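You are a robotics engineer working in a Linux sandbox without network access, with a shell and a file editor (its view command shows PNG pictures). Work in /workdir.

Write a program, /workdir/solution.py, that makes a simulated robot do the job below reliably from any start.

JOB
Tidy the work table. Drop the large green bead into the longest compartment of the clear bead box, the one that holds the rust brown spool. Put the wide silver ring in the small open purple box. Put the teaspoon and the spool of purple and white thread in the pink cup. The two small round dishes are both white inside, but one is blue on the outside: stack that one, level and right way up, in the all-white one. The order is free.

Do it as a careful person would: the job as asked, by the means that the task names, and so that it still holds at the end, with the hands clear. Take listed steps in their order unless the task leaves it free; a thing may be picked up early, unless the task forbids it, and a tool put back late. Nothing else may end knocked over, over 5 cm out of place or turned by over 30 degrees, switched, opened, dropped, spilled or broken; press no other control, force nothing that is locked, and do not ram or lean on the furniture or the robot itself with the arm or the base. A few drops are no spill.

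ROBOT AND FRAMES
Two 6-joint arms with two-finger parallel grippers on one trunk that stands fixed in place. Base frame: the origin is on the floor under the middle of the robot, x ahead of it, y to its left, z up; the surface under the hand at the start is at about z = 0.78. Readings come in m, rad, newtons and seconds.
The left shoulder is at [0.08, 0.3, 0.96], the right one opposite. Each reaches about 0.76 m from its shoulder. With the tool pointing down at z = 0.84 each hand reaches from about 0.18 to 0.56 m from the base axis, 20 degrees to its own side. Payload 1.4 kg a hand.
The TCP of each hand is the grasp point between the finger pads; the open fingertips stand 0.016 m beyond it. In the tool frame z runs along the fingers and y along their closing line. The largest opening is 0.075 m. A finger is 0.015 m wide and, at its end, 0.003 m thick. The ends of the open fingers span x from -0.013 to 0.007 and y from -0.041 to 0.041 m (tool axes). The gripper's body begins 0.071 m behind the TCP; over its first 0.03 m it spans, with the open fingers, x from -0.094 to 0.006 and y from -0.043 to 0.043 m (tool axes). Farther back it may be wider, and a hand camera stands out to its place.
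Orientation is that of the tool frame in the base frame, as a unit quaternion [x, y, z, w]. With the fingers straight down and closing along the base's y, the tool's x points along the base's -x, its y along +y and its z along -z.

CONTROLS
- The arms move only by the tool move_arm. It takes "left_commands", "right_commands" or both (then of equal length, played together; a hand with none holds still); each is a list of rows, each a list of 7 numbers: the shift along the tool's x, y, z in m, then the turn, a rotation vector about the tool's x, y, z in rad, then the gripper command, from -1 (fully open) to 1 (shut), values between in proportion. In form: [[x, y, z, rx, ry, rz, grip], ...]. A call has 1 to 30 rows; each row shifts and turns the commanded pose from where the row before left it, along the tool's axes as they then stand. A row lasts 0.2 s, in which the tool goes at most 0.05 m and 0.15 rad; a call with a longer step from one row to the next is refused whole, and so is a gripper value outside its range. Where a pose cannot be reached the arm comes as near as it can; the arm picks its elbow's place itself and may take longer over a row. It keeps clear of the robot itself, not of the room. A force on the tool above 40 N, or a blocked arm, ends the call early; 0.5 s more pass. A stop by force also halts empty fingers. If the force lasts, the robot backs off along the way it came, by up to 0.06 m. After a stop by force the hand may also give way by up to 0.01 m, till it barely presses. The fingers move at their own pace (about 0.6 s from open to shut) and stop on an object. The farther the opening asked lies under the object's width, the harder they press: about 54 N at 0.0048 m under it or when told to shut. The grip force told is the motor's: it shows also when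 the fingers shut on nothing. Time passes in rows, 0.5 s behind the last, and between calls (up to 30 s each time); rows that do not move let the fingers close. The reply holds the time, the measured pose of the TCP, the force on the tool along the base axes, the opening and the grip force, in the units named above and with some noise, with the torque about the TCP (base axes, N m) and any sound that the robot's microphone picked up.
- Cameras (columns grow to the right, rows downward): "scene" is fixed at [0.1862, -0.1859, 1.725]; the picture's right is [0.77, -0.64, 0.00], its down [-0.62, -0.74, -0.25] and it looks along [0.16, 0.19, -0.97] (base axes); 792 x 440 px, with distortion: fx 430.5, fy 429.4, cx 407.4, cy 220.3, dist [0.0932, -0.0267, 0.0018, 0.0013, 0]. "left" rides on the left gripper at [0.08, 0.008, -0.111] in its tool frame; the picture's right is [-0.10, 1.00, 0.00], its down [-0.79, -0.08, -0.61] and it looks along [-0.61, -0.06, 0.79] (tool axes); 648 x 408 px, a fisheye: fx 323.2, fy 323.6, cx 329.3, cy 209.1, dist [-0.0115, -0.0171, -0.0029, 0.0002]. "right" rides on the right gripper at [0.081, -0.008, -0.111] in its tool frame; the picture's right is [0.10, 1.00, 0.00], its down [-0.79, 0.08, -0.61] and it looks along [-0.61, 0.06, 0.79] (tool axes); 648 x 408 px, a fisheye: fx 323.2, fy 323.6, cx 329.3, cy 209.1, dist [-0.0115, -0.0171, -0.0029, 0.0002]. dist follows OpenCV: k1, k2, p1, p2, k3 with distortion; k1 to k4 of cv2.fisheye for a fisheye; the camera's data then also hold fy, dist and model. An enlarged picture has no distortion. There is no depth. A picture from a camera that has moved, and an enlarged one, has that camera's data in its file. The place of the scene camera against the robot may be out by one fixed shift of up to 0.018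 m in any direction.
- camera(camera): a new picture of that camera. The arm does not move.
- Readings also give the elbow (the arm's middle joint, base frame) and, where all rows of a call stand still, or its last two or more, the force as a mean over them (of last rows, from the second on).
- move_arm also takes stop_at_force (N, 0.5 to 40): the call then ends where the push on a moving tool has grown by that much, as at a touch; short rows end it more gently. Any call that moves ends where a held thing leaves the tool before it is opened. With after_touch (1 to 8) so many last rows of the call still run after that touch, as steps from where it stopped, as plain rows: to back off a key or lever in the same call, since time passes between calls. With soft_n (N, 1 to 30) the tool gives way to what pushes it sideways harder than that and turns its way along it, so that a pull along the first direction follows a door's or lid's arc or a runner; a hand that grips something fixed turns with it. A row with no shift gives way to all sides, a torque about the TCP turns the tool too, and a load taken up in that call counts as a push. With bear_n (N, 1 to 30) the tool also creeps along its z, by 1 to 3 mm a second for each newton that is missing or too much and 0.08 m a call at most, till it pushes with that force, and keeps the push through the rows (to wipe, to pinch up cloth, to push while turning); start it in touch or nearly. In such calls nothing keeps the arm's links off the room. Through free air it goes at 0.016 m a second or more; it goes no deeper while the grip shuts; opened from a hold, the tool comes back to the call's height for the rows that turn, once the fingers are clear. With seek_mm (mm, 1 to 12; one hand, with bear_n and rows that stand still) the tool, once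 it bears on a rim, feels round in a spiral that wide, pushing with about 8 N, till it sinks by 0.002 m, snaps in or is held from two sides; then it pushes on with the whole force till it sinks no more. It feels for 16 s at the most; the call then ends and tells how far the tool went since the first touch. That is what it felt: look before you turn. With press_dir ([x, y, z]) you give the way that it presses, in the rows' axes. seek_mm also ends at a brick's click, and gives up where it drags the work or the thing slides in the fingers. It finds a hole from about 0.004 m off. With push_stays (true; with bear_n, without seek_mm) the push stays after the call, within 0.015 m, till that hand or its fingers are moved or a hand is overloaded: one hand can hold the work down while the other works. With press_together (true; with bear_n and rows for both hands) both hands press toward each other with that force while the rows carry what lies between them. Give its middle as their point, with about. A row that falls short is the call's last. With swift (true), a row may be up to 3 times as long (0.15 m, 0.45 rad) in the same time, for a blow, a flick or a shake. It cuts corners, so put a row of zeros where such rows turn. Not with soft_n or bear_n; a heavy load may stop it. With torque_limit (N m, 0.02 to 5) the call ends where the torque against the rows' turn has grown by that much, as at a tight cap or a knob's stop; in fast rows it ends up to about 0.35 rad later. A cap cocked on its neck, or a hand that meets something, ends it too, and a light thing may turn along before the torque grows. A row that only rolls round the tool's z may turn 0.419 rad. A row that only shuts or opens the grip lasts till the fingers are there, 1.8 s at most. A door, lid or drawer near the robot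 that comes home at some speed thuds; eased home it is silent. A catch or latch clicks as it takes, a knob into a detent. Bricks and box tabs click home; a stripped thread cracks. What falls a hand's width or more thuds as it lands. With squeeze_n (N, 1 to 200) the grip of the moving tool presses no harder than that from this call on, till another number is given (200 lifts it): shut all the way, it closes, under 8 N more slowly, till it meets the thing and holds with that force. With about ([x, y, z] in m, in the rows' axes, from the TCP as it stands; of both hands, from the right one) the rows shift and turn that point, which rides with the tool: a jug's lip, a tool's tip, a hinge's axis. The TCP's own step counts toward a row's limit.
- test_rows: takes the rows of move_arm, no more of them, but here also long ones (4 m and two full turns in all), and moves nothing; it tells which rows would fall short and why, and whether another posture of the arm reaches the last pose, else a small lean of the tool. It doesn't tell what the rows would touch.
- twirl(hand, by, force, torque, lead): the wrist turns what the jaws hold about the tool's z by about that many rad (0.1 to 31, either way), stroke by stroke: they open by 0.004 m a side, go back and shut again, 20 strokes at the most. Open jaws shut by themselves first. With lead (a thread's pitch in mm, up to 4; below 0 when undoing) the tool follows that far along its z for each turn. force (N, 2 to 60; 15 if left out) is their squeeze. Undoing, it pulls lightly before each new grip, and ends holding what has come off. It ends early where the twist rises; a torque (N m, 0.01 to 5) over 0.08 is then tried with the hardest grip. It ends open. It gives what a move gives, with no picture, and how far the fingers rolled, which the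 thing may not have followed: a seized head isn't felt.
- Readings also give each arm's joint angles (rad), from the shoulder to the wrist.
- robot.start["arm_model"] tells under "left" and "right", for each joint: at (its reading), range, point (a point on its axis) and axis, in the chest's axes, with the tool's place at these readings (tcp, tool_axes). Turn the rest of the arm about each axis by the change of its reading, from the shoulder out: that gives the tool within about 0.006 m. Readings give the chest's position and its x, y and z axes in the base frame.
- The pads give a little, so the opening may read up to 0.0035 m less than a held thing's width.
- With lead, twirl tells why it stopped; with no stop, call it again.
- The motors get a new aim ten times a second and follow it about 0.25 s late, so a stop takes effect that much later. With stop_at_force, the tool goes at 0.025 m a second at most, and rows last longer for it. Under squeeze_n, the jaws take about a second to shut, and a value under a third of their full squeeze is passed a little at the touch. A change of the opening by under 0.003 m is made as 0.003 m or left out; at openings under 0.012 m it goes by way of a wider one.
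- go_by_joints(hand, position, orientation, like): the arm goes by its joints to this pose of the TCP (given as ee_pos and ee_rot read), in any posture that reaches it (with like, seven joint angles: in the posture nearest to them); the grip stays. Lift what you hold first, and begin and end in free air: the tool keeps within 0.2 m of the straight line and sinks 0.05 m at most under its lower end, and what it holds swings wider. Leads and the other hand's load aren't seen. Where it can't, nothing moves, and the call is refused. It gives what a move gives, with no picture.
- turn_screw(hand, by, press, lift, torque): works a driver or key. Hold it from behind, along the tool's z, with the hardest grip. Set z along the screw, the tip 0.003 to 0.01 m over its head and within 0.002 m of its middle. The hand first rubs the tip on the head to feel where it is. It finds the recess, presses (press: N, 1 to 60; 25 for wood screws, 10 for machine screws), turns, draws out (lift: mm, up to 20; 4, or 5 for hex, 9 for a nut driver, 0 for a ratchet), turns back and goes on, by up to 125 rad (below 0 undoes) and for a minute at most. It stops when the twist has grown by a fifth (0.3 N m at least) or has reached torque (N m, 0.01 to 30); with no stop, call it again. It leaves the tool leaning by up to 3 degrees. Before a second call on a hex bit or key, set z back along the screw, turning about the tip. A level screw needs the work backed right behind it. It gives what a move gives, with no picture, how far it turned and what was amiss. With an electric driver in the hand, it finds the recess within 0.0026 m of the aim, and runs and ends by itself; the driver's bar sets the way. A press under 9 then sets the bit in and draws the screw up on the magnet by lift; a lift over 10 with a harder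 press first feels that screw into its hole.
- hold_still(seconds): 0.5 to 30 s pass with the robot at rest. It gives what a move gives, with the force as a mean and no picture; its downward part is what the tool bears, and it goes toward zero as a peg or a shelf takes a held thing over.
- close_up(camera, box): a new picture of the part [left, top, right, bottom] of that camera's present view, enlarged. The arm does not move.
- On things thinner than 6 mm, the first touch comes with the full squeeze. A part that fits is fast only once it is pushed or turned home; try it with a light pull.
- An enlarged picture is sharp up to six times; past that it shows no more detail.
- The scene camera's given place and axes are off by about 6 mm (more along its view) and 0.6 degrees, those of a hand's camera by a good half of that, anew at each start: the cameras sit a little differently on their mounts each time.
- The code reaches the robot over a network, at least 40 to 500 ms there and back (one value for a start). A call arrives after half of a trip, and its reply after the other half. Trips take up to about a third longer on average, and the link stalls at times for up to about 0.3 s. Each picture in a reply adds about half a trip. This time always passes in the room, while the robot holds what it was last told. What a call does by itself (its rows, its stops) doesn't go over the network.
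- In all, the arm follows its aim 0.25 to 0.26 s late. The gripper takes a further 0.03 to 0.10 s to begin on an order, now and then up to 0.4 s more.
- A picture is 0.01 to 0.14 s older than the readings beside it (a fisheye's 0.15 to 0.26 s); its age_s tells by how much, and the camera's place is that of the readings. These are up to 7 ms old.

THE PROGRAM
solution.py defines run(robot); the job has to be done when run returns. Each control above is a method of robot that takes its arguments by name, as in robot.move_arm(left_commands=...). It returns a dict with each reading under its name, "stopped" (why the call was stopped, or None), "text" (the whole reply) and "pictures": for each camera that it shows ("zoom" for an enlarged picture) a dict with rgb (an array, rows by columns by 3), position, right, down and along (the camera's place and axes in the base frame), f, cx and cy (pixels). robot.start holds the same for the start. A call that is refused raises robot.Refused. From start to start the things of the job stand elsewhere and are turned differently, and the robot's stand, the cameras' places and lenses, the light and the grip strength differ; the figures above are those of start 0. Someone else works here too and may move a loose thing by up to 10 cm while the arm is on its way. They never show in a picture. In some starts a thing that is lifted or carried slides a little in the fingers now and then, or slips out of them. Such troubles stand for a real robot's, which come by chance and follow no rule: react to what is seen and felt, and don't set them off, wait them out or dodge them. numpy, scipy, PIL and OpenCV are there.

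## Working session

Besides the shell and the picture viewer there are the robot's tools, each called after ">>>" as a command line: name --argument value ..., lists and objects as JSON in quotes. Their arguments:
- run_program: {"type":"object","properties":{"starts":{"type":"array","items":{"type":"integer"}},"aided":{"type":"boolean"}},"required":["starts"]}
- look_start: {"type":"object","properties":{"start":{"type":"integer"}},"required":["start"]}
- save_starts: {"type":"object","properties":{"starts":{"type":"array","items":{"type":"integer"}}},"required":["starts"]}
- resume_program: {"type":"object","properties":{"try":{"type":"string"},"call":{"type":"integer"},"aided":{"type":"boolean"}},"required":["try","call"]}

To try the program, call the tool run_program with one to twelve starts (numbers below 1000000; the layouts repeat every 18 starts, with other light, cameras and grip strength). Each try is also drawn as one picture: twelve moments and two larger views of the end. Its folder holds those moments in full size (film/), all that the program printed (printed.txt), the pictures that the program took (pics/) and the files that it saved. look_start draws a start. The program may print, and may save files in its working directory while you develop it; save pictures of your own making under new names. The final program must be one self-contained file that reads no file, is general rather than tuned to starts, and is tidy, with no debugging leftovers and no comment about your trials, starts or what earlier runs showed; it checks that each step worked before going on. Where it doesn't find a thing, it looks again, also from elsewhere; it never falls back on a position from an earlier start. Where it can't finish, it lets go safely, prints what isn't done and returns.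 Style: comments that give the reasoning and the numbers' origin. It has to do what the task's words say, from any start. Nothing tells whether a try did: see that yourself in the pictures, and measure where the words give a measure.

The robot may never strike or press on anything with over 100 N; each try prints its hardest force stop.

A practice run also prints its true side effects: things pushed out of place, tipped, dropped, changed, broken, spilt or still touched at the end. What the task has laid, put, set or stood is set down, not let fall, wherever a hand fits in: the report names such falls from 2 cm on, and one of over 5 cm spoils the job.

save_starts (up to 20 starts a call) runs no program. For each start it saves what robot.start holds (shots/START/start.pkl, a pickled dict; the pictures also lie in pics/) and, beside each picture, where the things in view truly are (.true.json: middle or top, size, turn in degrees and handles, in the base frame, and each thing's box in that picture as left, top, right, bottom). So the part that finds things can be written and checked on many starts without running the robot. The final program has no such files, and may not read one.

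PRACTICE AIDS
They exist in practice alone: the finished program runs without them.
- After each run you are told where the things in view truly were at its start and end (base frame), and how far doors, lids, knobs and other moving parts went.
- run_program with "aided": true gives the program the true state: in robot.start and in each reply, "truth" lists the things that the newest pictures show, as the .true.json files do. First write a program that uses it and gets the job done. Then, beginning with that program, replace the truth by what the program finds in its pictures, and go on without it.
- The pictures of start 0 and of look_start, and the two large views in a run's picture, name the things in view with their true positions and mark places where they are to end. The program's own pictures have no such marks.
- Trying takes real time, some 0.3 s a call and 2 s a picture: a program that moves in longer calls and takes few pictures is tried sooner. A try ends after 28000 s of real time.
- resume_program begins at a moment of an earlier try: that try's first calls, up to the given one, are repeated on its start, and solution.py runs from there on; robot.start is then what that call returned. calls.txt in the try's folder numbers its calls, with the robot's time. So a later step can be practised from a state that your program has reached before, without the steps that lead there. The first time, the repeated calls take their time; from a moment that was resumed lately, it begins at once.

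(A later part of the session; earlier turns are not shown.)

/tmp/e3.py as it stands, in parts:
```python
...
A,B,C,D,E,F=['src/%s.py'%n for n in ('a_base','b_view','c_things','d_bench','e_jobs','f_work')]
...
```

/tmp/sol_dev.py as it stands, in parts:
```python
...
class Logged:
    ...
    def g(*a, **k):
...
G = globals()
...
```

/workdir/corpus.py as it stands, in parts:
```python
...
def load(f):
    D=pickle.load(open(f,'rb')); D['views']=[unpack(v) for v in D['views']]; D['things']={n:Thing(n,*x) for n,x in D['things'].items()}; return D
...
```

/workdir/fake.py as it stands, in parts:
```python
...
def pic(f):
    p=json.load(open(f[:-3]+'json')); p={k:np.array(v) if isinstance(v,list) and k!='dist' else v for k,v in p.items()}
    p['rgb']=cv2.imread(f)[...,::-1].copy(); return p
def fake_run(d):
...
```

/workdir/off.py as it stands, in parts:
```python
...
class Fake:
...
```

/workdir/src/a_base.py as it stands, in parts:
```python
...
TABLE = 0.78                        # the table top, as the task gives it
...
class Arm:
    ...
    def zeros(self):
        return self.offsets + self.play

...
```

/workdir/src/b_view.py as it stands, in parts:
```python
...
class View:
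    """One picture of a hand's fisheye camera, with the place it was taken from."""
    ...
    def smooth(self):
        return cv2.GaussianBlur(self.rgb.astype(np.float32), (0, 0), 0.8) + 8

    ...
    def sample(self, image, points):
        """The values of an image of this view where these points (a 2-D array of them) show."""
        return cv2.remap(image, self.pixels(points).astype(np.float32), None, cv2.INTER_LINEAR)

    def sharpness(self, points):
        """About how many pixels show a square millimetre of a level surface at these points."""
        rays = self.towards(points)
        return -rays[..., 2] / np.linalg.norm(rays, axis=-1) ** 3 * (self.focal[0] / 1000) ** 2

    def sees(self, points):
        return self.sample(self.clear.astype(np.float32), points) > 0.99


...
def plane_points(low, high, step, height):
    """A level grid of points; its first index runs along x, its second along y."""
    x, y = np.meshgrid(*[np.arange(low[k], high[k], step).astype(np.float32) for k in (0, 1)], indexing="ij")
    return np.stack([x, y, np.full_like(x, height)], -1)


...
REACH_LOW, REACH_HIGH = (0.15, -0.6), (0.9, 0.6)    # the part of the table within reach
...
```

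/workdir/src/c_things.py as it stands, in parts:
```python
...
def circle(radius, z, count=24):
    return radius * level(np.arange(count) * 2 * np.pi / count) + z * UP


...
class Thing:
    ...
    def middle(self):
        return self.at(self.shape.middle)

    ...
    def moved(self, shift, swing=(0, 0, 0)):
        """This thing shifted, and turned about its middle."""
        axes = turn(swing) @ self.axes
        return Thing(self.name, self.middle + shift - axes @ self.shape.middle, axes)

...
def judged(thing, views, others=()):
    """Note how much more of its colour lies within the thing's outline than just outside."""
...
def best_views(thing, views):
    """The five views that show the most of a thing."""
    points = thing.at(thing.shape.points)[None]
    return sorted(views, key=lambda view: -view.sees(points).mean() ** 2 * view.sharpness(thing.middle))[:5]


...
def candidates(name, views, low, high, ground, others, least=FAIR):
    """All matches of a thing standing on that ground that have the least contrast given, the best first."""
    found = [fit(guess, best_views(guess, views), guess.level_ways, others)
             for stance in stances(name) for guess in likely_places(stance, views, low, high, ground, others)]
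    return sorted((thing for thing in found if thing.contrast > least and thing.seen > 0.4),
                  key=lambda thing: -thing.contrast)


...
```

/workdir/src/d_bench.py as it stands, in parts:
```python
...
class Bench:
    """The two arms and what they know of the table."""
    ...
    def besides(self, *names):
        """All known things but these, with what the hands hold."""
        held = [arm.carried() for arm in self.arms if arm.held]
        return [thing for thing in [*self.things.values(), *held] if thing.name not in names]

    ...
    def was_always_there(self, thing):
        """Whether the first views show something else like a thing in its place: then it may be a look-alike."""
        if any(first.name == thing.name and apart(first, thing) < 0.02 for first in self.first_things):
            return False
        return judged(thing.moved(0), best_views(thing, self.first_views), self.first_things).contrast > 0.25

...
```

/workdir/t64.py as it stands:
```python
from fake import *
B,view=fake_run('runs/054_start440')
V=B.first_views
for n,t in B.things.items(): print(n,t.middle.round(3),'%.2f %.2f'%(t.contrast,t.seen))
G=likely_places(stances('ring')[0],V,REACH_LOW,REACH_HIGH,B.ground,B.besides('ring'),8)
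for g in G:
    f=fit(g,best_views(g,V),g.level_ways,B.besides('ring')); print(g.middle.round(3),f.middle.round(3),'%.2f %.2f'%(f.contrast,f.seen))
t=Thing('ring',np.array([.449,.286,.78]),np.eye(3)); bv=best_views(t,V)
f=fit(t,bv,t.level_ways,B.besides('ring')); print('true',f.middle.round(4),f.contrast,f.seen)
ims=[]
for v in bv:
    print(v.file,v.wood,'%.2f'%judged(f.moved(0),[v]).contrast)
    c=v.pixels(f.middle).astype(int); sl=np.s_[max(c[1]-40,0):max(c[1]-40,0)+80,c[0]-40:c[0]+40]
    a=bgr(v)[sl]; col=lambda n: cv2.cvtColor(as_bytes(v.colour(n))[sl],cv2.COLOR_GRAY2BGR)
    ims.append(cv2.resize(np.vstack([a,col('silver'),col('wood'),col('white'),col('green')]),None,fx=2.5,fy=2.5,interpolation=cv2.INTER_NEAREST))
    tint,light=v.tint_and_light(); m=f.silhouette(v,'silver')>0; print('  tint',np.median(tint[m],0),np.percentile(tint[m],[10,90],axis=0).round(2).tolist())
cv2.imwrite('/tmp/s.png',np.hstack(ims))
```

View /tmp/s.png

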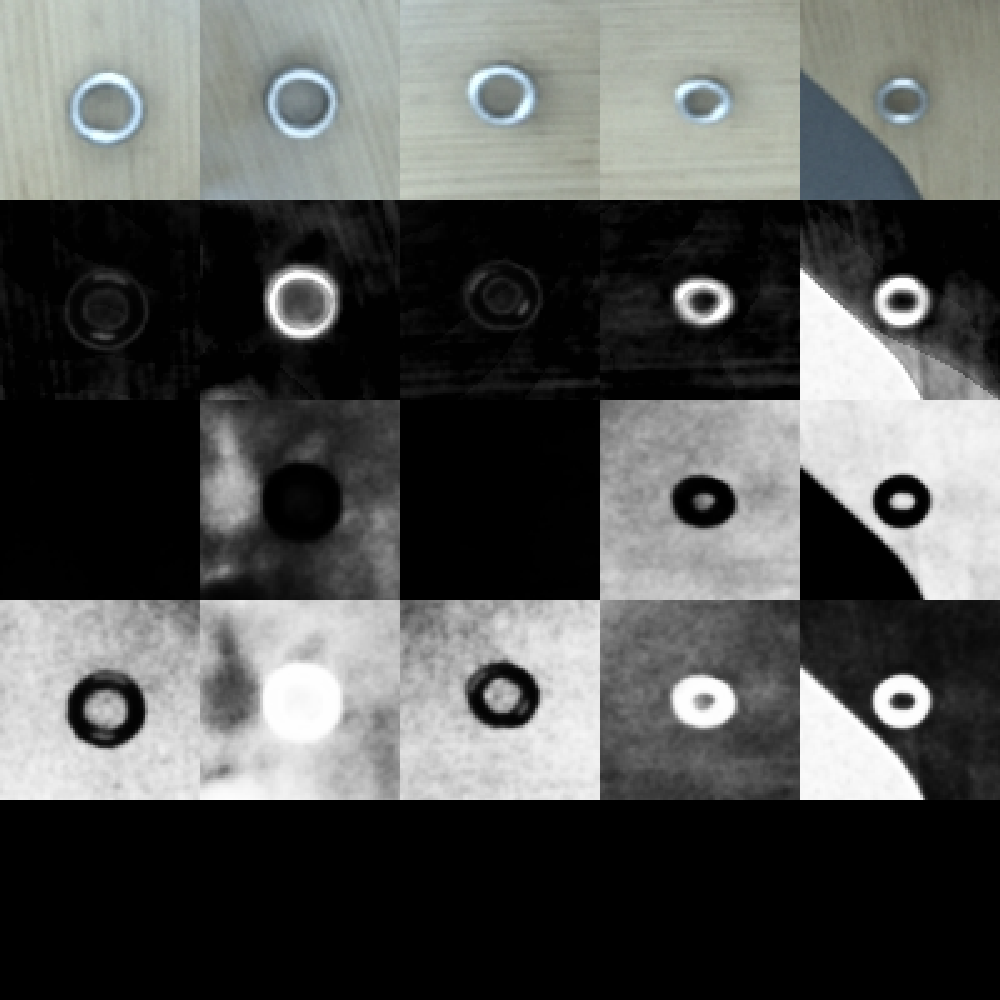

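```bash
cd /workdir
cat > t65.py <<'E'
from fake import *
B,view=fake_run('runs/054_start440')
B.things.pop('blue dish'); 
for k in ('bead','spool','spoon'): B.things.pop(k)
V=[view(n,0.012) for n in (403,406,409,412,415,420,424,427,430,433)]
for W in (V[:5],V):
  for t in candidates('ring',W,REACH_LOW,REACH_HIGH,B.ground,B.besides('ring'),0.2):
    print(len(W),t.middle.round(3),'%.2f %.2f'%(t.contrast,t.seen),B.was_always_there(t),'%.2f'%judged(t.moved(0), best_views(t, B.first_views), B.first_things).contrast)
for v in V: print(v.file,v.wood)
E
python3 t65.py
cat > woodstat.py <<'E'
from fake import *
import re
out=[]; seen=set()
for d in sorted(glob.glob('runs/*')+glob.glob('shots/*'),reverse=True):
    s=int(re.split('start|/',d)[-1])
    if s in seen or not os.path.exists(d+'/pics/000_left.json'): continue
    seen.add(s)
    for n in ('left','right'):
        p=pic(f'{d}/pics/000_{n}.png'); sm=cv2.GaussianBlur(p['rgb'].astype(np.float32),(0,0),.8)+8
        w=np.median(sm[20:140,200:450].reshape(-1,3),0); f=np.median(sm[340:400,250:400].reshape(-1,3),0)
        h,sa,va=cv2.cvtColor(np.float32([[w]]),cv2.COLOR_RGB2HSV)[0,0]
        out.append((h,sa,va,s,n,*np.log(w[::2]/w[1]),*np.log(f[::2]/f[1])))
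out.sort()
print(len(out))
for o in out[:6]+out[-10:]: print('h%.0f s%.2f v%.0f %d %s wood %.2f %.2f hand %.2f %.2f'%o)
A=np.array([o[5:] for o in out]); print(A.mean(0),A.std(0)); print('sat',np.percentile([o[1] for o in out],[0,2,50,98,100]),'val',np.percentile([o[2] for o in out],[0,2,50,98,100]))
E
python3 woodstat.py
```

```text
5 [ 0.601 -0.211  0.81 ] 0.48 1.00 False 0.18
5 [0.17  0.169 0.785] 0.47 1.00 True 0.27
5 [0.452 0.286 0.785] 0.46 1.00 True 0.32
10 [0.452 0.286 0.785] 0.48 1.00 True 0.32
10 [ 0.601 -0.219  0.81 ] 0.46 1.00 True 0.32
10 [ 0.6   -0.229  0.81 ] 0.41 1.00 False 0.21
runs/054_start440/pics/403_left.png [136.23079 130.01126 114.29784]
runs/054_start440/pics/406_left.png [136.23079 130.01126 114.29784]
runs/054_start440/pics/409_left.png [136.23079 130.01126 114.29784]
runs/054_start440/pics/412_left.png [136.23079 130.01126 114.29784]
runs/054_start440/pics/415_left.png [134.55217  126.7788   112.681305]
runs/054_start440/pics/420_right.png [199.13008 190.02052 166.3336 ]
runs/054_start440/pics/424_right.png [169.20305 160.14487 139.32515]
runs/054_start440/pics/427_right.png [185.90561 177.07841 154.31438]
runs/054_start440/pics/430_right.png [182.52866 174.13216 152.11696]
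runs/054_start440/pics/433_right.png [171.50725 163.87552 143.50635]
306
h7 s0.14 v137 320 left wood 0.13 -0.02 hand -0.04 0.00
h13 s0.14 v127 33 left wood 0.12 -0.04 hand -0.03 0.03
h16 s0.04 v130 69 left wood 0.03 -0.01 hand -0.11 0.04
h20 s0.13 v144 429 left wood 0.09 -0.05 hand -0.04 0.01
h27 s0.26 v163 40 left wood 0.15 -0.14 hand 0.03 -0.00
h27 s0.30 v158 164 left wood 0.18 -0.18 hand 0.06 -0.06
h317 s0.03 v148 105 left wood 0.03 0.02 hand -0.10 0.05
h323 s0.10 v122 68 left wood 0.10 0.06 hand -0.06 0.06
h329 s0.08 v129 428 left wood 0.08 0.04 hand -0.06 0.03
h331 s0.06 v149 15 left wood 0.06 0.03 hand -0.06 0.06
h334 s0.08 v154 51 left wood 0.09 0.04 hand -0.05 0.06
h342 s0.11 v125 32 left wood 0.11 0.04 hand -0.02 0.02
h342 s0.08 v145 321 left wood 0.08 0.02 hand -0.03 0.05
h348 s0.05 v147 213 left wood 0.05 0.01 hand -0.07 0.04
h354 s0.13 v130 14 left wood 0.14 0.02 hand -0.02 0.03
h355 s0.11 v138 104 left wood 0.12 0.01 hand -0.03 0.02
[ 0.07425746 -0.11221889 -0.06418622  0.04772571] [0.03793876 0.10025172 0.03221156 0.02403281]
sat [0.02774408 0.05135518 0.18918774 0.31221282 0.3753216 ] val [106.48336792 125.11520844 181.74508667 234.44005432 260.97967529]
```

```bash
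cd /workdir; cat > woodstat.py <<'E'
from fake import *
import re
st=pickle.load(open('shots/440/start.pkl','rb')); B=Bench(Fake(st)); A={a.name:a for a in B.arms}
out=[]; seen=set()
for d in sorted(glob.glob('runs/*'),reverse=True):
    s=int(re.split('start|/',d)[-1])
    files=sorted((f for f in glob.glob(d+'/pics/*t.png') if not f.split('/')[-1].startswith('000')),key=lambda f:int(f.split('/')[-1].split('_')[0]))
    if s in seen or len(files)<40 or int(d[5:8])<12: continue
    seen.add(s)
    for n,f in (('left',files[0]),('right',files[11])):
        assert n in f
        a=A[n]; p=pic(f); a.wood=None
        seat=View(a,st['pictures'][n]).seat if 0 else None
        v=View.__new__(View); v.rgb=p['rgb']; v.focal=np.float32([p['f'],p['fy']]); v.middle=np.float32([p['cx'],p['cy']]); v.lens=np.float32([*p['dist'][::-1],1]); v.position=p['position']; v.axes=np.array([p['right'],p['down'],p['along']]).T
        if n not in globals().setdefault('CL',{}): CL[n]=View(a,st['pictures'][n]).clear
        v.clear=CL[n]; sm=v.smooth()
        P=plane_points((0.3,-0.6),(0.48,0.6),0.01,TABLE); c=v.sample(sm,P)[v.sees(P)]; w=np.median(c,0)
        l=np.log(c/w); pur=(np.linalg.norm(l[:,::2]-l[:,1:2],axis=1)<.08).mean()
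        hue,sat,val=cv2.split(cv2.cvtColor(sm,cv2.COLOR_RGB2HSV)); g=v.clear&(hue>20)&(hue<55)&(sat>.1)&(sat<.4)&(val>70); o=np.median(sm[g],0)
        h,sa,va=cv2.cvtColor(np.float32([[w]]),cv2.COLOR_RGB2HSV)[0,0]
        out.append((h,sa,va,s,n,len(c),pur,g.sum(),*np.log(w[::2]/w[1]),*(np.log(o[::2]/o[1])-np.log(w[::2]/w[1]))))
out.sort(); print(len(out))
F='h%.0f s%.2f v%.0f %d %s n%d pure%.2f gate%d wood %.2f %.2f old-new %.3f %.3f'
for o in out[:4]+out[-8:]: print(F%o)
print(); 
for o in sorted(out,key=lambda o:o[6])[:4]+sorted(out,key=lambda o:o[1])[:4]+sorted(out,key=lambda o:-o[1])[:2]: print(F%o)
X=np.array([o[8:] for o in out]); print(X.mean(0),X.std(0),np.median([o[:3] for o in out],0))
E
python3 woodstat.py
```

```text
226
h21 s0.12 v169 15 left n1326 pure0.45 gate101537 wood 0.08 -0.05 old-new -0.003 -0.092
h22 s0.14 v172 321 left n1333 pure0.40 gate109949 wood 0.09 -0.06 old-new -0.005 -0.107
h25 s0.17 v166 214 left n1333 pure0.44 gate94839 wood 0.11 -0.08 old-new -0.030 -0.085
h25 s0.12 v188 16 left n1330 pure0.56 gate90663 wood 0.07 -0.06 old-new -0.012 -0.077
h45 s0.14 v190 209 right n1343 pure0.76 gate89609 wood 0.04 -0.12 old-new 0.003 -0.032
h45 s0.16 v171 64 right n1327 pure0.87 gate104132 wood 0.04 -0.13 old-new 0.000 -0.004
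h45 s0.12 v197 419 right n1344 pure0.93 gate92668 wood 0.03 -0.10 old-new -0.002 -0.015
h47 s0.15 v193 424 left n1351 pure0.94 gate116983 wood 0.03 -0.13 old-new 0.018 -0.037
h48 s0.10 v176 427 right n1329 pure0.74 gate89869 wood 0.02 -0.09 old-new 0.008 -0.047
h49 s0.14 v180 146 right n1370 pure0.88 gate107893 wood 0.03 -0.13 old-new 0.002 -0.000
h66 s0.12 v206 320 right n1350 pure0.82 gate3888 wood -0.01 -0.12 old-new 0.038 -0.024
h181 s0.03 v181 440 left n1332 pure0.57 gate644 wood -0.03 0.00 old-new 0.079 -0.316

h27 s0.16 v235 435 left n1344 pure0.31 gate103617 wood 0.09 -0.08 old-new 0.015 -0.092
h27 s0.19 v178 202 left n1339 pure0.39 gate103135 wood 0.11 -0.10 old-new -0.006 -0.097
h22 s0.14 v172 321 left n1333 pure0.40 gate109949 wood 0.09 -0.06 old-new -0.005 -0.107
h25 s0.17 v166 214 left n1333 pure0.44 gate94839 wood 0.11 -0.08 old-new -0.030 -0.085
h181 s0.03 v181 440 left n1332 pure0.57 gate644 wood -0.03 0.00 old-new 0.079 -0.316
h39 s0.08 v202 441 left n1345 pure0.56 gate95172 wood 0.03 -0.05 old-new 0.013 -0.099
h26 s0.08 v156 219 left n1339 pure0.57 gate94421 wood 0.05 -0.04 old-new 0.009 -0.102
h35 s0.09 v190 103 right n1340 pure0.76 gate100167 wood 0.04 -0.05 old-new 0.009 -0.051
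h27 s0.30 v224 219 right n1318 pure0.87 gate121717 wood 0.18 -0.17 old-new -0.002 -0.013
h32 s0.30 v181 317 left n1345 pure0.81 gate114039 wood 0.15 -0.20 old-new 0.001 -0.020
[ 0.08291939 -0.12838942  0.00325238 -0.03936502] [0.02849628 0.03090651 0.01095586 0.03388491] [ 34.941536     0.19335467 187.83218   ]
```

```bash
cd /workdir; cat > woodstat2.py <<'E'
from fake import *
import re, multiprocessing as mp
from scipy.ndimage import gaussian_filter
cv2.setNumThreads(1)
st=pickle.load(open('shots/440/start.pkl','rb')); B=Bench(Fake(st)); A={a.name:a for a in B.arms}
CL={n:View(a,st['pictures'][n]).clear for n,a in A.items()}
disc=np.zeros((408,648),np.uint8); cv2.circle(disc,(329,209),300,1,-1)
HAND={n:cv2.erode((~c&(disc>0)).astype(np.uint8),np.ones((25,25),np.uint8))>0 for n,c in CL.items()}
def T(c): l=np.log(c); return l[...,::2]-l[...,1:2]
def job(d):
    files=sorted((f for f in glob.glob(d+'/pics/*t.png') if not f.split('/')[-1].startswith('000')),key=lambda f:int(f.split('/')[-1].split('_')[0]))
    out=[]
    for n,fs in (('left',files[:11]),('right',files[11:22])):
        C=[];H=[];O=[];G=[];Wl=[]
        for f in fs:
            p=pic(f); v=View.__new__(View); v.rgb=p['rgb']; v.focal=np.float32([p['f'],p['fy']]); v.middle=np.float32([p['cx'],p['cy']]); v.lens=np.float32([*p['dist'][::-1],1]); v.position=p['position']; v.axes=np.array([p['right'],p['down'],p['along']]).T
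            v.clear=CL[n]; sm=v.smooth()
            P=plane_points((0.25,-0.6),(0.7,0.6),0.005,TABLE); C.append(v.sample(sm,P)[v.sees(P)&(v.sharpness(P)>.3)])
            H.append(np.median(T(sm[HAND[n]]),0))
            hue,sat,val=cv2.split(cv2.cvtColor(sm,cv2.COLOR_RGB2HSV)); g=v.clear&(hue>20)&(hue<55)&(sat>.1)&(sat<.4)&(val>70); O.append(T(np.median(sm[g],0))); G.append(g.sum())
        def mode(c):
            t=T(c[(c.max(1)<250)&(c.min(1)>60)]); h=gaussian_filter(np.histogram2d(*t.T,200,[[-.5,.5]]*2)[0],4); return (np.array(np.unravel_index(h.argmax(),h.shape))+.5)/200-.5
        out.append(dict(d=d,n=n,mode=mode(np.concatenate(C)),first=mode(C[0]),H=np.array(H),O=np.array(O),G=np.array(G)))
    return out
seen=set(); D=[]
for d in sorted(glob.glob('runs/*'),reverse=True):
    s=int(re.split('start|/',d)[-1])
    if s in seen or len(glob.glob(d+'/pics/*t.png'))<40 or int(d[5:8])<12: continue
    seen.add(s); D.append(d)
with mp.Pool(3) as p: R=sum(p.map(job,D),[])
pickle.dump(R,open('/tmp/wood.pkl','wb'))
np.set_printoptions(precision=3,suppress=True)
M=np.array([r['mode'] for r in R]); H=np.array([r['H'] for r in R]); F=np.array([r['first'] for r in R]); O=np.array([np.median(r['O'],0) for r in R])
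print('mode',M.mean(0),M.std(0)); print('mode-hand',(M-H.mean(1)).mean(0),(M-H.mean(1)).std(0),'hand per view',H.std(1).mean(0)); print('first-mode',(F-M).mean(0),(F-M).std(0),abs(F-M).max(0)); print('old-mode',np.nanmean(O-M,0),np.nanstd(O-M,0))
for k in np.argsort(-np.linalg.norm((M-M.mean(0))/M.std(0),axis=1))[:10]: r=R[k]; print(r['d'],r['n'],'mode',r['mode'],'first',r['first'],'hand',r['H'].mean(0),'m-h',r['mode']-r['H'].mean(0),'old',O[k],np.median(r['G']))
E
nproc; time python3 woodstat2.py 2>&1 | grep -v -i warn
```

```text
2
mode [ 0.086 -0.164] [0.028 0.024]
mode-hand [ 0.154 -0.222] [0.009 0.01 ] hand per view [0.012 0.009]
first-mode [ 0.001 -0.004] [0.003 0.007] [0.01  0.025]
old-mode [-0.     0.002] [0.007 0.008]
runs/054_start440 left mode [-0.028 -0.068] first [-0.018 -0.088] hand [-0.167  0.13 ] m-h [ 0.139 -0.197] old [ 0.058 -0.17 ] 1456.0
runs/039_start320 right mode [-0.013 -0.128] first [-0.013 -0.133] hand [-0.18  0.1 ] m-h [ 0.167 -0.227] old [ 0.031 -0.153] 3888.0
runs/036_start164 left mode [ 0.167 -0.218] first [ 0.167 -0.227] hand [ 0.035 -0.023] m-h [ 0.133 -0.194] old [ 0.164 -0.217] 84984.0
runs/034_start219 right mode [ 0.177 -0.193] first [ 0.177 -0.193] hand [0.03  0.017] m-h [ 0.148 -0.21 ] old [ 0.175 -0.19 ] 75098.0
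runs/030_start92 left mode [ 0.157 -0.213] first [ 0.157 -0.218] hand [0.012 0.008] m-h [ 0.146 -0.221] old [ 0.155 -0.208] 80980.0
runs/039_start320 left mode [ 0.127 -0.232] first [ 0.127 -0.242] hand [-0.034  0.004] m-h [ 0.161 -0.236] old [ 0.123 -0.23 ] 73563.0
runs/038_start317 left mode [ 0.152 -0.213] first [ 0.152 -0.218] hand [0.002 0.022] m-h [ 0.15  -0.234] old [ 0.15  -0.215] 58943.0
runs/037_start306 left mode [ 0.152 -0.208] first [ 0.152 -0.213] hand [-0.002  0.023] m-h [ 0.155 -0.23 ] old [ 0.152 -0.203] 55025.0
runs/030_start103 right mode [ 0.047 -0.102] first [ 0.042 -0.102] hand [-0.114  0.114] m-h [ 0.162 -0.216] old [ 0.047 -0.105] 59240.0
runs/043_start419 right mode [ 0.027 -0.117] first [ 0.027 -0.117] hand [-0.125  0.092] m-h [ 0.153 -0.209] old [ 0.031 -0.116] 69069.0
real	0m26.025s
user	0m47.323s
sys	0m1.705s
```

```bash
cd /workdir; ls; wc -l src/*; cmp solution.py clean_052.py && echo same; cat src/b_view.py
```

```text
__pycache__
after_wrap.py
bb_test.py
before_wrap.py
build.sh
calfit.py
clean_032.py
clean_037.py
clean_043.py
clean_052.py
common.py
corpus.py
corpus2.py
dev
e1.py
e2.py
ed.py
fake.py
fric.py
fric2.py
hold2.py
hold3.py
hold4.py
hold_test.py
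jl.py
lg.py
mem.py
mont.py
off.py
pics
plan_test.py
pnp.py
reach_test.py
reg.py
runs
self1.py
self2.py
sheet.py
shots
show.py
slides.py
solution.py
spoonlean.py
spoonstat.py
src
src_bak_018
src_bak_025
src_bak_028
src_bak_031
src_bak_032
src_bak_036
src_bak_037
src_bak_043
src_bak_052
src_v1
src_v2
start0
t1.py
t10.py
t11.py
t12.py
t13.py
t14.py
t15.py
t16.py
t17.py
t18.py
t19.py
t2.py
t20.py
t21.py
t22.py
t23.py
t24.py
t25.py
t26.py
t27.py
t28.py
t3.py
t30.py
t31.py
t32.py
t33.py
t34.py
t35.py
t36.py
t37.py
t38.py
t39.py
t4.py
t40.py
t41.py
t42.py
t43.py
t44.py
t45.py
t46.py
t47.py
t48.py
t48a.txt
t48b.txt
t49.py
t5.py
t50.py
t51.py
t52.py
t53.py
t54.py
t55.py
t56.py
t57.py
t58.py
t59.py
t6.py
t60.py
t61.py
t62.py
t63.py
t64.py
t65.py
t7.py
t8.py
t9.py
t_box.py
t_dish.py
tv.sh
unused.py
v
woodstat.py
woodstat2.py
wrap_ed.py
   357 src/a_base.py
   363 src/b_view.py
   359 src/c_things.py
   403 src/d_bench.py
   469 src/e_jobs.py
   252 src/f_work.py
    84 src/k0.py
  2287 total
same
# ------------------------------------------------------------------ seeing

# Tints of the things, as View.tint_and_light gives them; several where shade changes them.
TINTS = {
    "wood": [(0.0, 0.0)], "grey": [(-0.13, 0.18)], "green": [(-0.62, -0.15), (-0.45, -0.08)],
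    "pink": [(0.12, 0.31), (0.21, 0.24)], "mat": [(0.40, 0.53)], "rust": [(0.44, 0.11), (0.55, 0.0)],
    "purple": [(0.06, 0.66), (0.16, 0.87), (0.16, 0.60)], "thread": [(-0.08, 0.42), (-0.07, 0.54)],
    "navy": [(-0.5, 0.58), (-0.35, 0.45)], "yellow": [(0.1, -0.4), (0.25, -0.6)]}


def as_bytes(image):
    return (np.clip(image, 0, 1) * 255 + 0.5).astype(np.uint8)


def widened(mask, pixels):
    return cv2.dilate(mask, np.ones((2 * pixels + 1, 2 * pixels + 1), np.uint8))


def above_surround(image, clear):
    steps = np.clip(image * clear * 100 + 128, 0, 255).astype(np.uint8)
    return image - (cv2.medianBlur(steps, 81).astype(np.float32) - 127.5) / 100


def camera_pose(arm, angles, seat_position, seat_axes):
    """True place and axes (right, down, along as columns) of a hand's camera, and of its tool."""
    tcp, tool = arm.kin.pose(angles + arm.offsets)
    return tcp + apply(tool, seat_position + arm.mount[3:]), tool @ turn(arm.mount[:3]) @ seat_axes, tcp, tool


class View:
    """One picture of a hand's fisheye camera, with the place it was taken from."""

    def __init__(self, arm, picture):
        self.arm, self.rgb = arm, picture["rgb"]
        self.focal = np.float32([picture["f"], picture["fy"]])
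        self.middle = np.float32([picture["cx"], picture["cy"]])
        self.lens = np.float32([*picture["dist"][::-1], 1.0])
        self.angles, self.opening = arm.read_angles, arm.opening
        tcp, tool = arm.kin.pose(self.angles)
        self.seat = ((picture["position"] - tcp + arm.kin.shift) @ tool,
                     tool.T @ np.array([picture["right"], picture["down"], picture["along"]]).T)
        # What bending and backlash add in this picture: till the grain tells, as much as earlier on the same way in.
        self.play = arm.play if arm.way_back else np.zeros(6)
        self.place()
        smooth = self.smooth()
        hue, saturation, value = cv2.split(cv2.cvtColor(smooth, cv2.COLOR_RGB2HSV))
        wood = self.clear & (hue > 20) & (hue < 55) & (saturation > 0.1) & (saturation < 0.4) & (value > 70)
        if wood.sum() > 4000 or arm.wood is None:
            arm.wood = np.median(smooth[wood if wood.any() else self.clear], 0)
        self.wood = arm.wood
        self.classes = {}           # for each colour a picture of bytes, to spare memory

    def smooth(self):
        return cv2.GaussianBlur(self.rgb.astype(np.float32), (0, 0), 0.8) + 8

    def tint_and_light(self):
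        """Each pixel's tint (log red and log blue over green) and log brightness, with
        the wood as zero: that takes out the camera's cast and exposure."""
        logs = np.log(self.smooth() / self.wood)
        return logs[..., ::2] - logs[..., 1:2], logs.mean(2)

    def colour(self, name):
        """For each pixel how surely it is of this colour, from 0 to 1."""
        if name not in self.classes:
            self.classes = {**self.classify(), **self.classes}
        return self.classes[name] / np.float32(255)

    def classify(self):
        tint, light = self.tint_and_light()
        weights = {key: sum(np.exp(-((tint - np.float32(one)) ** 2).sum(2) / (2 * 0.07 ** 2)) for one in tints)
                   for key, tints in TINTS.items()}
        total = sum(weights.values()) + 1e-12
        share = {key: weight / total for key, weight in weights.items()}
        grey, lit = share.pop("grey"), np.clip((light + 0.75) / 0.3, 0, 1)
        # Bare metal has no colour of its own; it is paler or brighter than what lies round it.
        paler = tint @ np.float32([-0.58, 0.81])
        shine = above_surround(paler, self.clear) / 0.2 + np.maximum(above_surround(light, self.clear), 0) / 0.6
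        # On purple or on the mat, all that is grey stands out.
        ground = share["purple"] + share["mat"]
        shine = np.maximum(shine, ground - above_surround(ground, self.clear))
        share.update(white=grey * lit, black=(grey + share["navy"]) * (1 - lit),
                     silver=np.clip(shine, 0, 1) * (grey + share["wood"]),
                     spool=share.pop("thread") + share["yellow"],       # its core is yellow
                     # Through a frosted wall the bead is a mere 0.04 to 0.1 greener than grey.
                     greenish=((TINTS["grey"][0] - tint).min(2) - 0.01) / 0.04)
        # Through the clear box shows whatever it holds; dark and blue lie both in it and beside it.
        share["clear"] = 1 - share["mat"] - share["wood"] - np.maximum(share["navy"], share["black"]) / 2
        return {key: as_bytes(image) for key, image in share.items()}

    def take_changes_for(self, colour, earlier):
        """Let this colour be whatever differs from all these earlier views from the same stand."""
        def change(old):    # a resting hand creeps by a pixel or two; shadows change the light alone, over wide patches
            warp = cv2.estimateAffine2D(old.pixels(ahead), self.pixels(ahead))[0]
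            old_tint, old_light = (cv2.warpAffine(image, warp, light.shape[::-1]) for image in old.tint_and_light())
            return np.hypot(np.linalg.norm(tint - old_tint, axis=2) / 0.09,
                            above_surround(light - old_light, self.clear) / 0.15)

        (tint, light), ahead = self.tint_and_light(), self.position + circle(0.15, 0.3) @ self.axes.T
        self.classes[colour] = as_bytes(np.min([change(old) for old in earlier], 0) - 0.15)

    def place(self):
        """Work out the true poses by what is known of the arm's errors now."""
        self.position, self.axes, self.tcp, self.tool = camera_pose(self.arm, self.angles + self.play, *self.seat)
        self.clear = self.clear_of_hand()

    def towards(self, points):
        return points - self.position.astype(points.dtype)      # large grids stay in single precision

    def pixels(self, points):
        return self.pixels_of_rays(self.towards(points) @ self.axes.astype(points.dtype))

    def pixels_of_rays(self, rays):
        side = np.hypot(rays[..., 0], rays[..., 1]) + 1e-9
        angle = np.minimum(np.arctan2(side, rays[..., 2]), 1.5)
        scale = angle * np.polyval(self.lens, angle ** 2) / side
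        return self.middle + self.focal * rays[..., :2] * scale[..., None]

    def from_tool(self, points):
        return self.tcp + points @ self.tool.T

    def clear_of_hand(self):
        """The pixels that show neither the hand itself nor the lens's black corners."""
        rows, columns = self.rgb.shape[:2]
        clear = np.zeros((rows, columns), np.uint8)
        cv2.circle(clear, tuple(map(int, self.middle)), int(self.focal[0]) - 3, 1, -1)
        body = [np.stack(grid([-0.097, 0.008], [y, y + 0.025], [-0.055, -0.08, -0.1, -0.15]), -1)
                for y in np.arange(-0.075, 0.07, 0.025)]
        return clear.astype(bool) & ~self.covered([self.from_tool(part) for part in finger_slices(self.opening) + body])

    def covered(self, parts):
        """The pixels that show these convex parts, and three more all round."""
        mask = np.zeros(self.rgb.shape[:2], np.uint8)
        for part in parts:
            cv2.fillConvexPoly(mask, cv2.convexHull(self.pixels(part).astype(np.int32)), 1)
        return widened(mask, 3) > 0

    def telling(self, others):
        """How much each pixel tells: nothing where it shows the hand or one of these known things."""
        weight = self.clear.astype(np.float32)
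        for other in others:
            for colour in other.shape.layers:
                weight *= 1 - other.silhouette(self, colour) * self.colour(colour)
        return weight

    def sample(self, image, points):
        """The values of an image of this view where these points (a 2-D array of them) show."""
        return cv2.remap(image, self.pixels(points).astype(np.float32), None, cv2.INTER_LINEAR)

    def sharpness(self, points):
        """About how many pixels show a square millimetre of a level surface at these points."""
        rays = self.towards(points)
        return -rays[..., 2] / np.linalg.norm(rays, axis=-1) ** 3 * (self.focal[0] / 1000) ** 2

    def sees(self, points):
        return self.sample(self.clear.astype(np.float32), points) > 0.99


def meet_plane(origin, rays, height):
    return origin + rays * ((height - origin[..., 2]) / np.minimum(rays[..., 2], -0.05))[..., None]


def plane_points(low, high, step, height):
    """A level grid of points; its first index runs along x, its second along y."""
    x, y = np.meshgrid(*[np.arange(low[k], high[k], step).astype(np.float32) for k in (0, 1)], indexing="ij")
    return np.stack([x, y, np.full_like(x, height)], -1)


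def overhead(views, colour, points, others):
    """The views' mean for a colour at these points; a sharper view counts more."""
    total, shares = 0, 0.5
    for view in views:
        share = view.sample(view.telling(others), points) * view.sharpness(points)
        total, shares = total + view.sample(view.colour(colour), points) * share, shares + share
    return (total / shares).astype(np.float32)


# ------------------------------------------------------------------ calibrating

REACH_LOW, REACH_HIGH = (0.15, -0.6), (0.9, 0.6)    # the part of the table within reach


def fingertip_pixels(views):
    """Where the two open fingertips show. They stay put and dark in all pictures
    of a hand while what lies behind them changes."""
    view = views[0]
    image = np.percentile([v.rgb.max(2) for v in views], 70, axis=0).astype(np.float32)
    tips = []
    for expected in view.pixels(view.from_tool(TIP_MARKS)):
        # The mount's error of some 3 mm moves a tip by up to 25 pixels.
        corner = np.round(expected).astype(int) - 30
        patch = cv2.resize(image[corner[1]:corner[1] + 70, corner[0]:corner[0] + 60], None,
                           fx=4, fy=4, interpolation=cv2.INTER_CUBIC)
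        dark = patch < (np.median(patch[:30]) + np.percentile(patch[-30:], 10)) / 2
        _, labels, stats, _ = cv2.connectedComponentsWithStats(dark.astype(np.uint8))
        rows, columns = np.nonzero(labels == 1 + np.argmax(stats[1:, cv2.CC_STAT_AREA]))
        end = rows < rows.min() + 10
        tips.append(corner + (np.array([columns[end].mean(), rows.min() - 0.5]) - 1.5) / 4)
    return np.array(tips)


# The corners of the open fingertips that stand highest in the picture.
TIP_MARKS = np.array([[FINGER_FRONT, y, TIP] for y in (-0.0392, 0.0392)])


def grain_map(view, points, lowest):
    """The table's fine pattern as seen from above, evened in contrast, and where it is
    in sight from an elevation of lowest or more."""
    grey = view.sample(np.log(view.rgb.mean(2, dtype=np.float32) + 10), points)
    fine = cv2.GaussianBlur(grey, (0, 0), 0.8) - cv2.GaussianBlur(grey, (0, 0), 5)
    fine /= np.sqrt(cv2.GaussianBlur(fine ** 2, (0, 0), 8) + 1e-5)
    return fine, view.sees(points) & (-unit(view.towards(points))[..., 2] > np.sin(lowest))


def fills(mask, half):
    """Where a patch of this half size lies wholly within a mask."""
    return cv2.erode(mask.astype(np.uint8), np.ones((2 * half, 2 * half), np.uint8)) > 0


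def patch_spots(usable, spacing, edge):
    spots = np.zeros_like(usable)
    spots[edge:-edge:spacing, edge:-edge:spacing] = True
    return np.argwhere(spots & usable)


def patch_shift(first, second, i, j, half, room):
    """By how many cells the patch of one grain map at (i, j) lies off in another; None if it is not found."""
    edge = half + room
    fit = cv2.matchTemplate(second[i - edge:i + edge, j - edge:j + edge],
                            first[i - half:i + half, j - half:j + half], cv2.TM_CCOEFF_NORMED)
    _, best, _, (column, row) = cv2.minMaxLoc(fit)
    if best < 0.55 or not (0 < row < 2 * room and 0 < column < 2 * room):
        return None
    return np.array([row - room + peak_offset(fit[row - 1:row + 2, column]),
                     column - room + peak_offset(fit[row, column - 1:column + 2]), 0])


def peak_offset(three):
    return 0.5 * (three[0] - three[2]) / min(three[0] - 2 * three[1] + three[2], -1e-6)


def softened(gaps):
    """Gaps, in units of their noise, so weighed that wrong matches count little.
    Neighbouring patches overlap, so each counts half."""
    size = (gaps ** 2).sum(1, keepdims=True) + 1e-9
    return (0.5 * gaps * np.sqrt(np.log1p(size) / size)).ravel()


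def match_grain(views, step, search):
    """Find the same patches of table in pairs of views. Returns for each match the
    two views' numbers, the two rays, and whether the patch is of the knitted mat."""
    def mapped(view):   # its grain, where a patch is wholly in sight, and where that is of wood and of the mat
        fine, seen = grain_map(view, points, rad(32))
        return as_bytes(fine / 8 + 0.5), fills(seen, half), *(
            cv2.blur(view.sample(view.colour(colour), points), (2 * half, 2 * half)) > 0.8
            for colour in ("wood", "mat"))

    points = plane_points(REACH_LOW, REACH_HIGH, step, TABLE)
    half, room = int(0.021 / step), int(search / step)
    grain, whole, wood, mat = zip(*map(mapped, views))
    matches = []
    for a, b in itertools.combinations(range(len(views)), 2):
        both = patch_spots(whole[a] & whole[b] & (wood[a] | mat[a]), half, half + room)
        for i, j in both[::len(both) // 40 + 1]:
            shift = patch_shift(grain[a], grain[b], i, j, half, room)
            if shift is not None:
                matches.append([a, b, *unit((points[i, j] - views[a].position) @ views[a].axes),
                                *unit((points[i, j] + step * shift - views[b].position) @ views[b].axes), mat[a][i, j]])
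    return np.array(matches).reshape(-1, 9)


def calibrate(arms, views):
    """Fit the arms' errors so that all views agree on the table's pattern and the
    fingertips show where they are. Returns the number of matches that then agree."""
    own = [[k for k, view in enumerate(views) if view.arm is arm] for arm in arms]
    tips = [fingertip_pixels([views[k] for k in ks]) for ks in own]
    angles = np.array([view.angles for view in views])
    seats = [np.array([view.seat[k] for view in views]) for k in (0, 1)]
    told = [arm.kin.pose(angles[ks])[0].mean(0) for arm, ks in zip(arms, own)]
    # Expected sizes of the unknowns, from the task's figures: per arm six zeros, the
    # mount's turn and shift and the arm's shift; the mat's thickness; per view the joints' play.
    spread = np.concatenate([np.tile([0.05] * 6 + [0.006] * 3 + [0.004] * 3 + [0.02] * 3, 2), [0.004],
                             np.tile([0.002, 0.002, 0.002, 0.005, 0.005, 0.005], len(views))])

    def adopt(x):
        x = np.append(x, np.zeros(len(spread) - len(x))) * spread
        for arm, errors in zip(arms, x[:30].reshape(2, 15)):
            arm.offsets, arm.mount, arm.kin.shift = errors[:6], errors[6:12], errors[12:]
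        return x[30], x[31:].reshape(-1, 6)

    def misfit(x, matches, noise):
        mat, play = adopt(x)
        position, axes, others = np.zeros((len(views), 3)), np.zeros((len(views), 3, 3)), [x]
        for arm, ks, seen, middle in zip(arms, own, tips, told):
            position[ks], axes[ks], tcp, tool = camera_pose(arm, angles[ks] + play[ks], seats[0][ks], seats[1][ks])
            marks = (tcp[:, None] + TIP_MARKS @ np.swapaxes(tool, 1, 2) - position[ks, None]) @ axes[ks]
            others.append((views[ks[0]].pixels_of_rays(marks.mean(0)) - seen).ravel() / 0.3)
            others.append((tcp.mean(0) - middle) / 0.008)   # on the whole the TCP is read about right
        a, b = matches[:, :2].astype(int).T
        height = TABLE + mat * matches[:, 8]
        gap = (meet_plane(position[a], apply(axes[a], matches[:, 2:5]), height)
               - meet_plane(position[b], apply(axes[b], matches[:, 5:8]), height))[:, :2] / noise
        return np.concatenate([softened(gap), *others])

    # From coarse to fine; the joints' play is let in only at the last stage.
    x = np.zeros(31)
    for step, search, noises in ((0.002, 0.05, (0.015, 0.004)), (0.002, 0.02, (0.002,)), (0.001, 0.005, (0.0007,))):
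        matches = match_grain(views, step, search)
        if step < 0.002:
            x = np.append(x, np.zeros(6 * len(views)))
        for noise in noises:
            x = least_squares(misfit, x, args=(matches, noise), max_nfev=12, ftol=1e-4).x
        for view, play in zip(views, adopt(x)[1]):
            view.play = play
            view.place()
    gaps = np.linalg.norm(misfit(x, matches, 0.0007)[:2 * len(matches)].reshape(-1, 2), axis=1)
    return int((gaps < 0.5).sum())


class Grain:
    """A map of the pattern of wood and mat, a millimetre a cell, made from calibrated views.
    It tells later views where they truly are: sag changes with the posture, by up to 5 mm."""

    def __init__(self, views, mat):
        self.points = plane_points(REACH_LOW, REACH_HIGH, 0.001, TABLE)
        self.on_mat = mat.beside(self.points) < 0
        self.points[self.on_mat, 2] = MAT
        total, weights = np.zeros((2, *self.points.shape[:2]), np.float32)
        for view in views:
            fine, usable = self.seen_in(view)
            weight = cv2.blur(fills(usable, 5).astype(np.float32), (9, 9)) * view.sharpness(self.points) ** 2
            total += fine * weight
            weights += weight
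        self.pattern, self.known = total / (weights + 1e-3), weights > 0.01

    def seen_in(self, view):
        fine, seen = grain_map(view, self.points, rad(22))
        wood, mat = (view.sample(view.colour(colour), self.points) for colour in ("wood", "mat"))
        return fine, seen & (np.where(self.on_mat, mat, wood) > 0.5)

    def locate(self, view):
        """Fit the joints' play in this view. False if too little of the pattern shows in it."""
        def gaps(x):
            position, axes, _, _ = camera_pose(view.arm, view.angles + spread * x, *view.seat)
            return (meet_plane(position, rays @ axes.T, targets[:, 2]) - targets)[:, :2]

        half, spread, x = 14, 0.008, np.zeros(6)
        for room, noises in ((16, (0.004, 0.0015)), (4, (0.0007,))):
            fine, usable = self.seen_in(view)
            spots = patch_spots(fills(usable & self.known, half - 4), 10, half + room)
            found = [(self.points[i, j], shift) for i, j in spots[::len(spots) // 400 + 1]
                     if (shift := patch_shift(fine, self.pattern, i, j, half, room)) is not None]
            if len(found) < 15:
                return False
            seen, shifts = np.swapaxes(found, 0, 1)
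            rays, targets = unit((seen - view.position) @ view.axes), seen + 0.001 * shifts
            for noise in noises:
                x = least_squares(lambda x: np.append(softened(gaps(x) / noise), x), x, max_nfev=15).x
            # Most matches must agree, on a play that joints can have.
            if np.median(np.linalg.norm(gaps(x), axis=1)) > 0.002 or np.abs(x).max() > 4:
                return False
            view.play = spread * x
            view.place()
        return True
```

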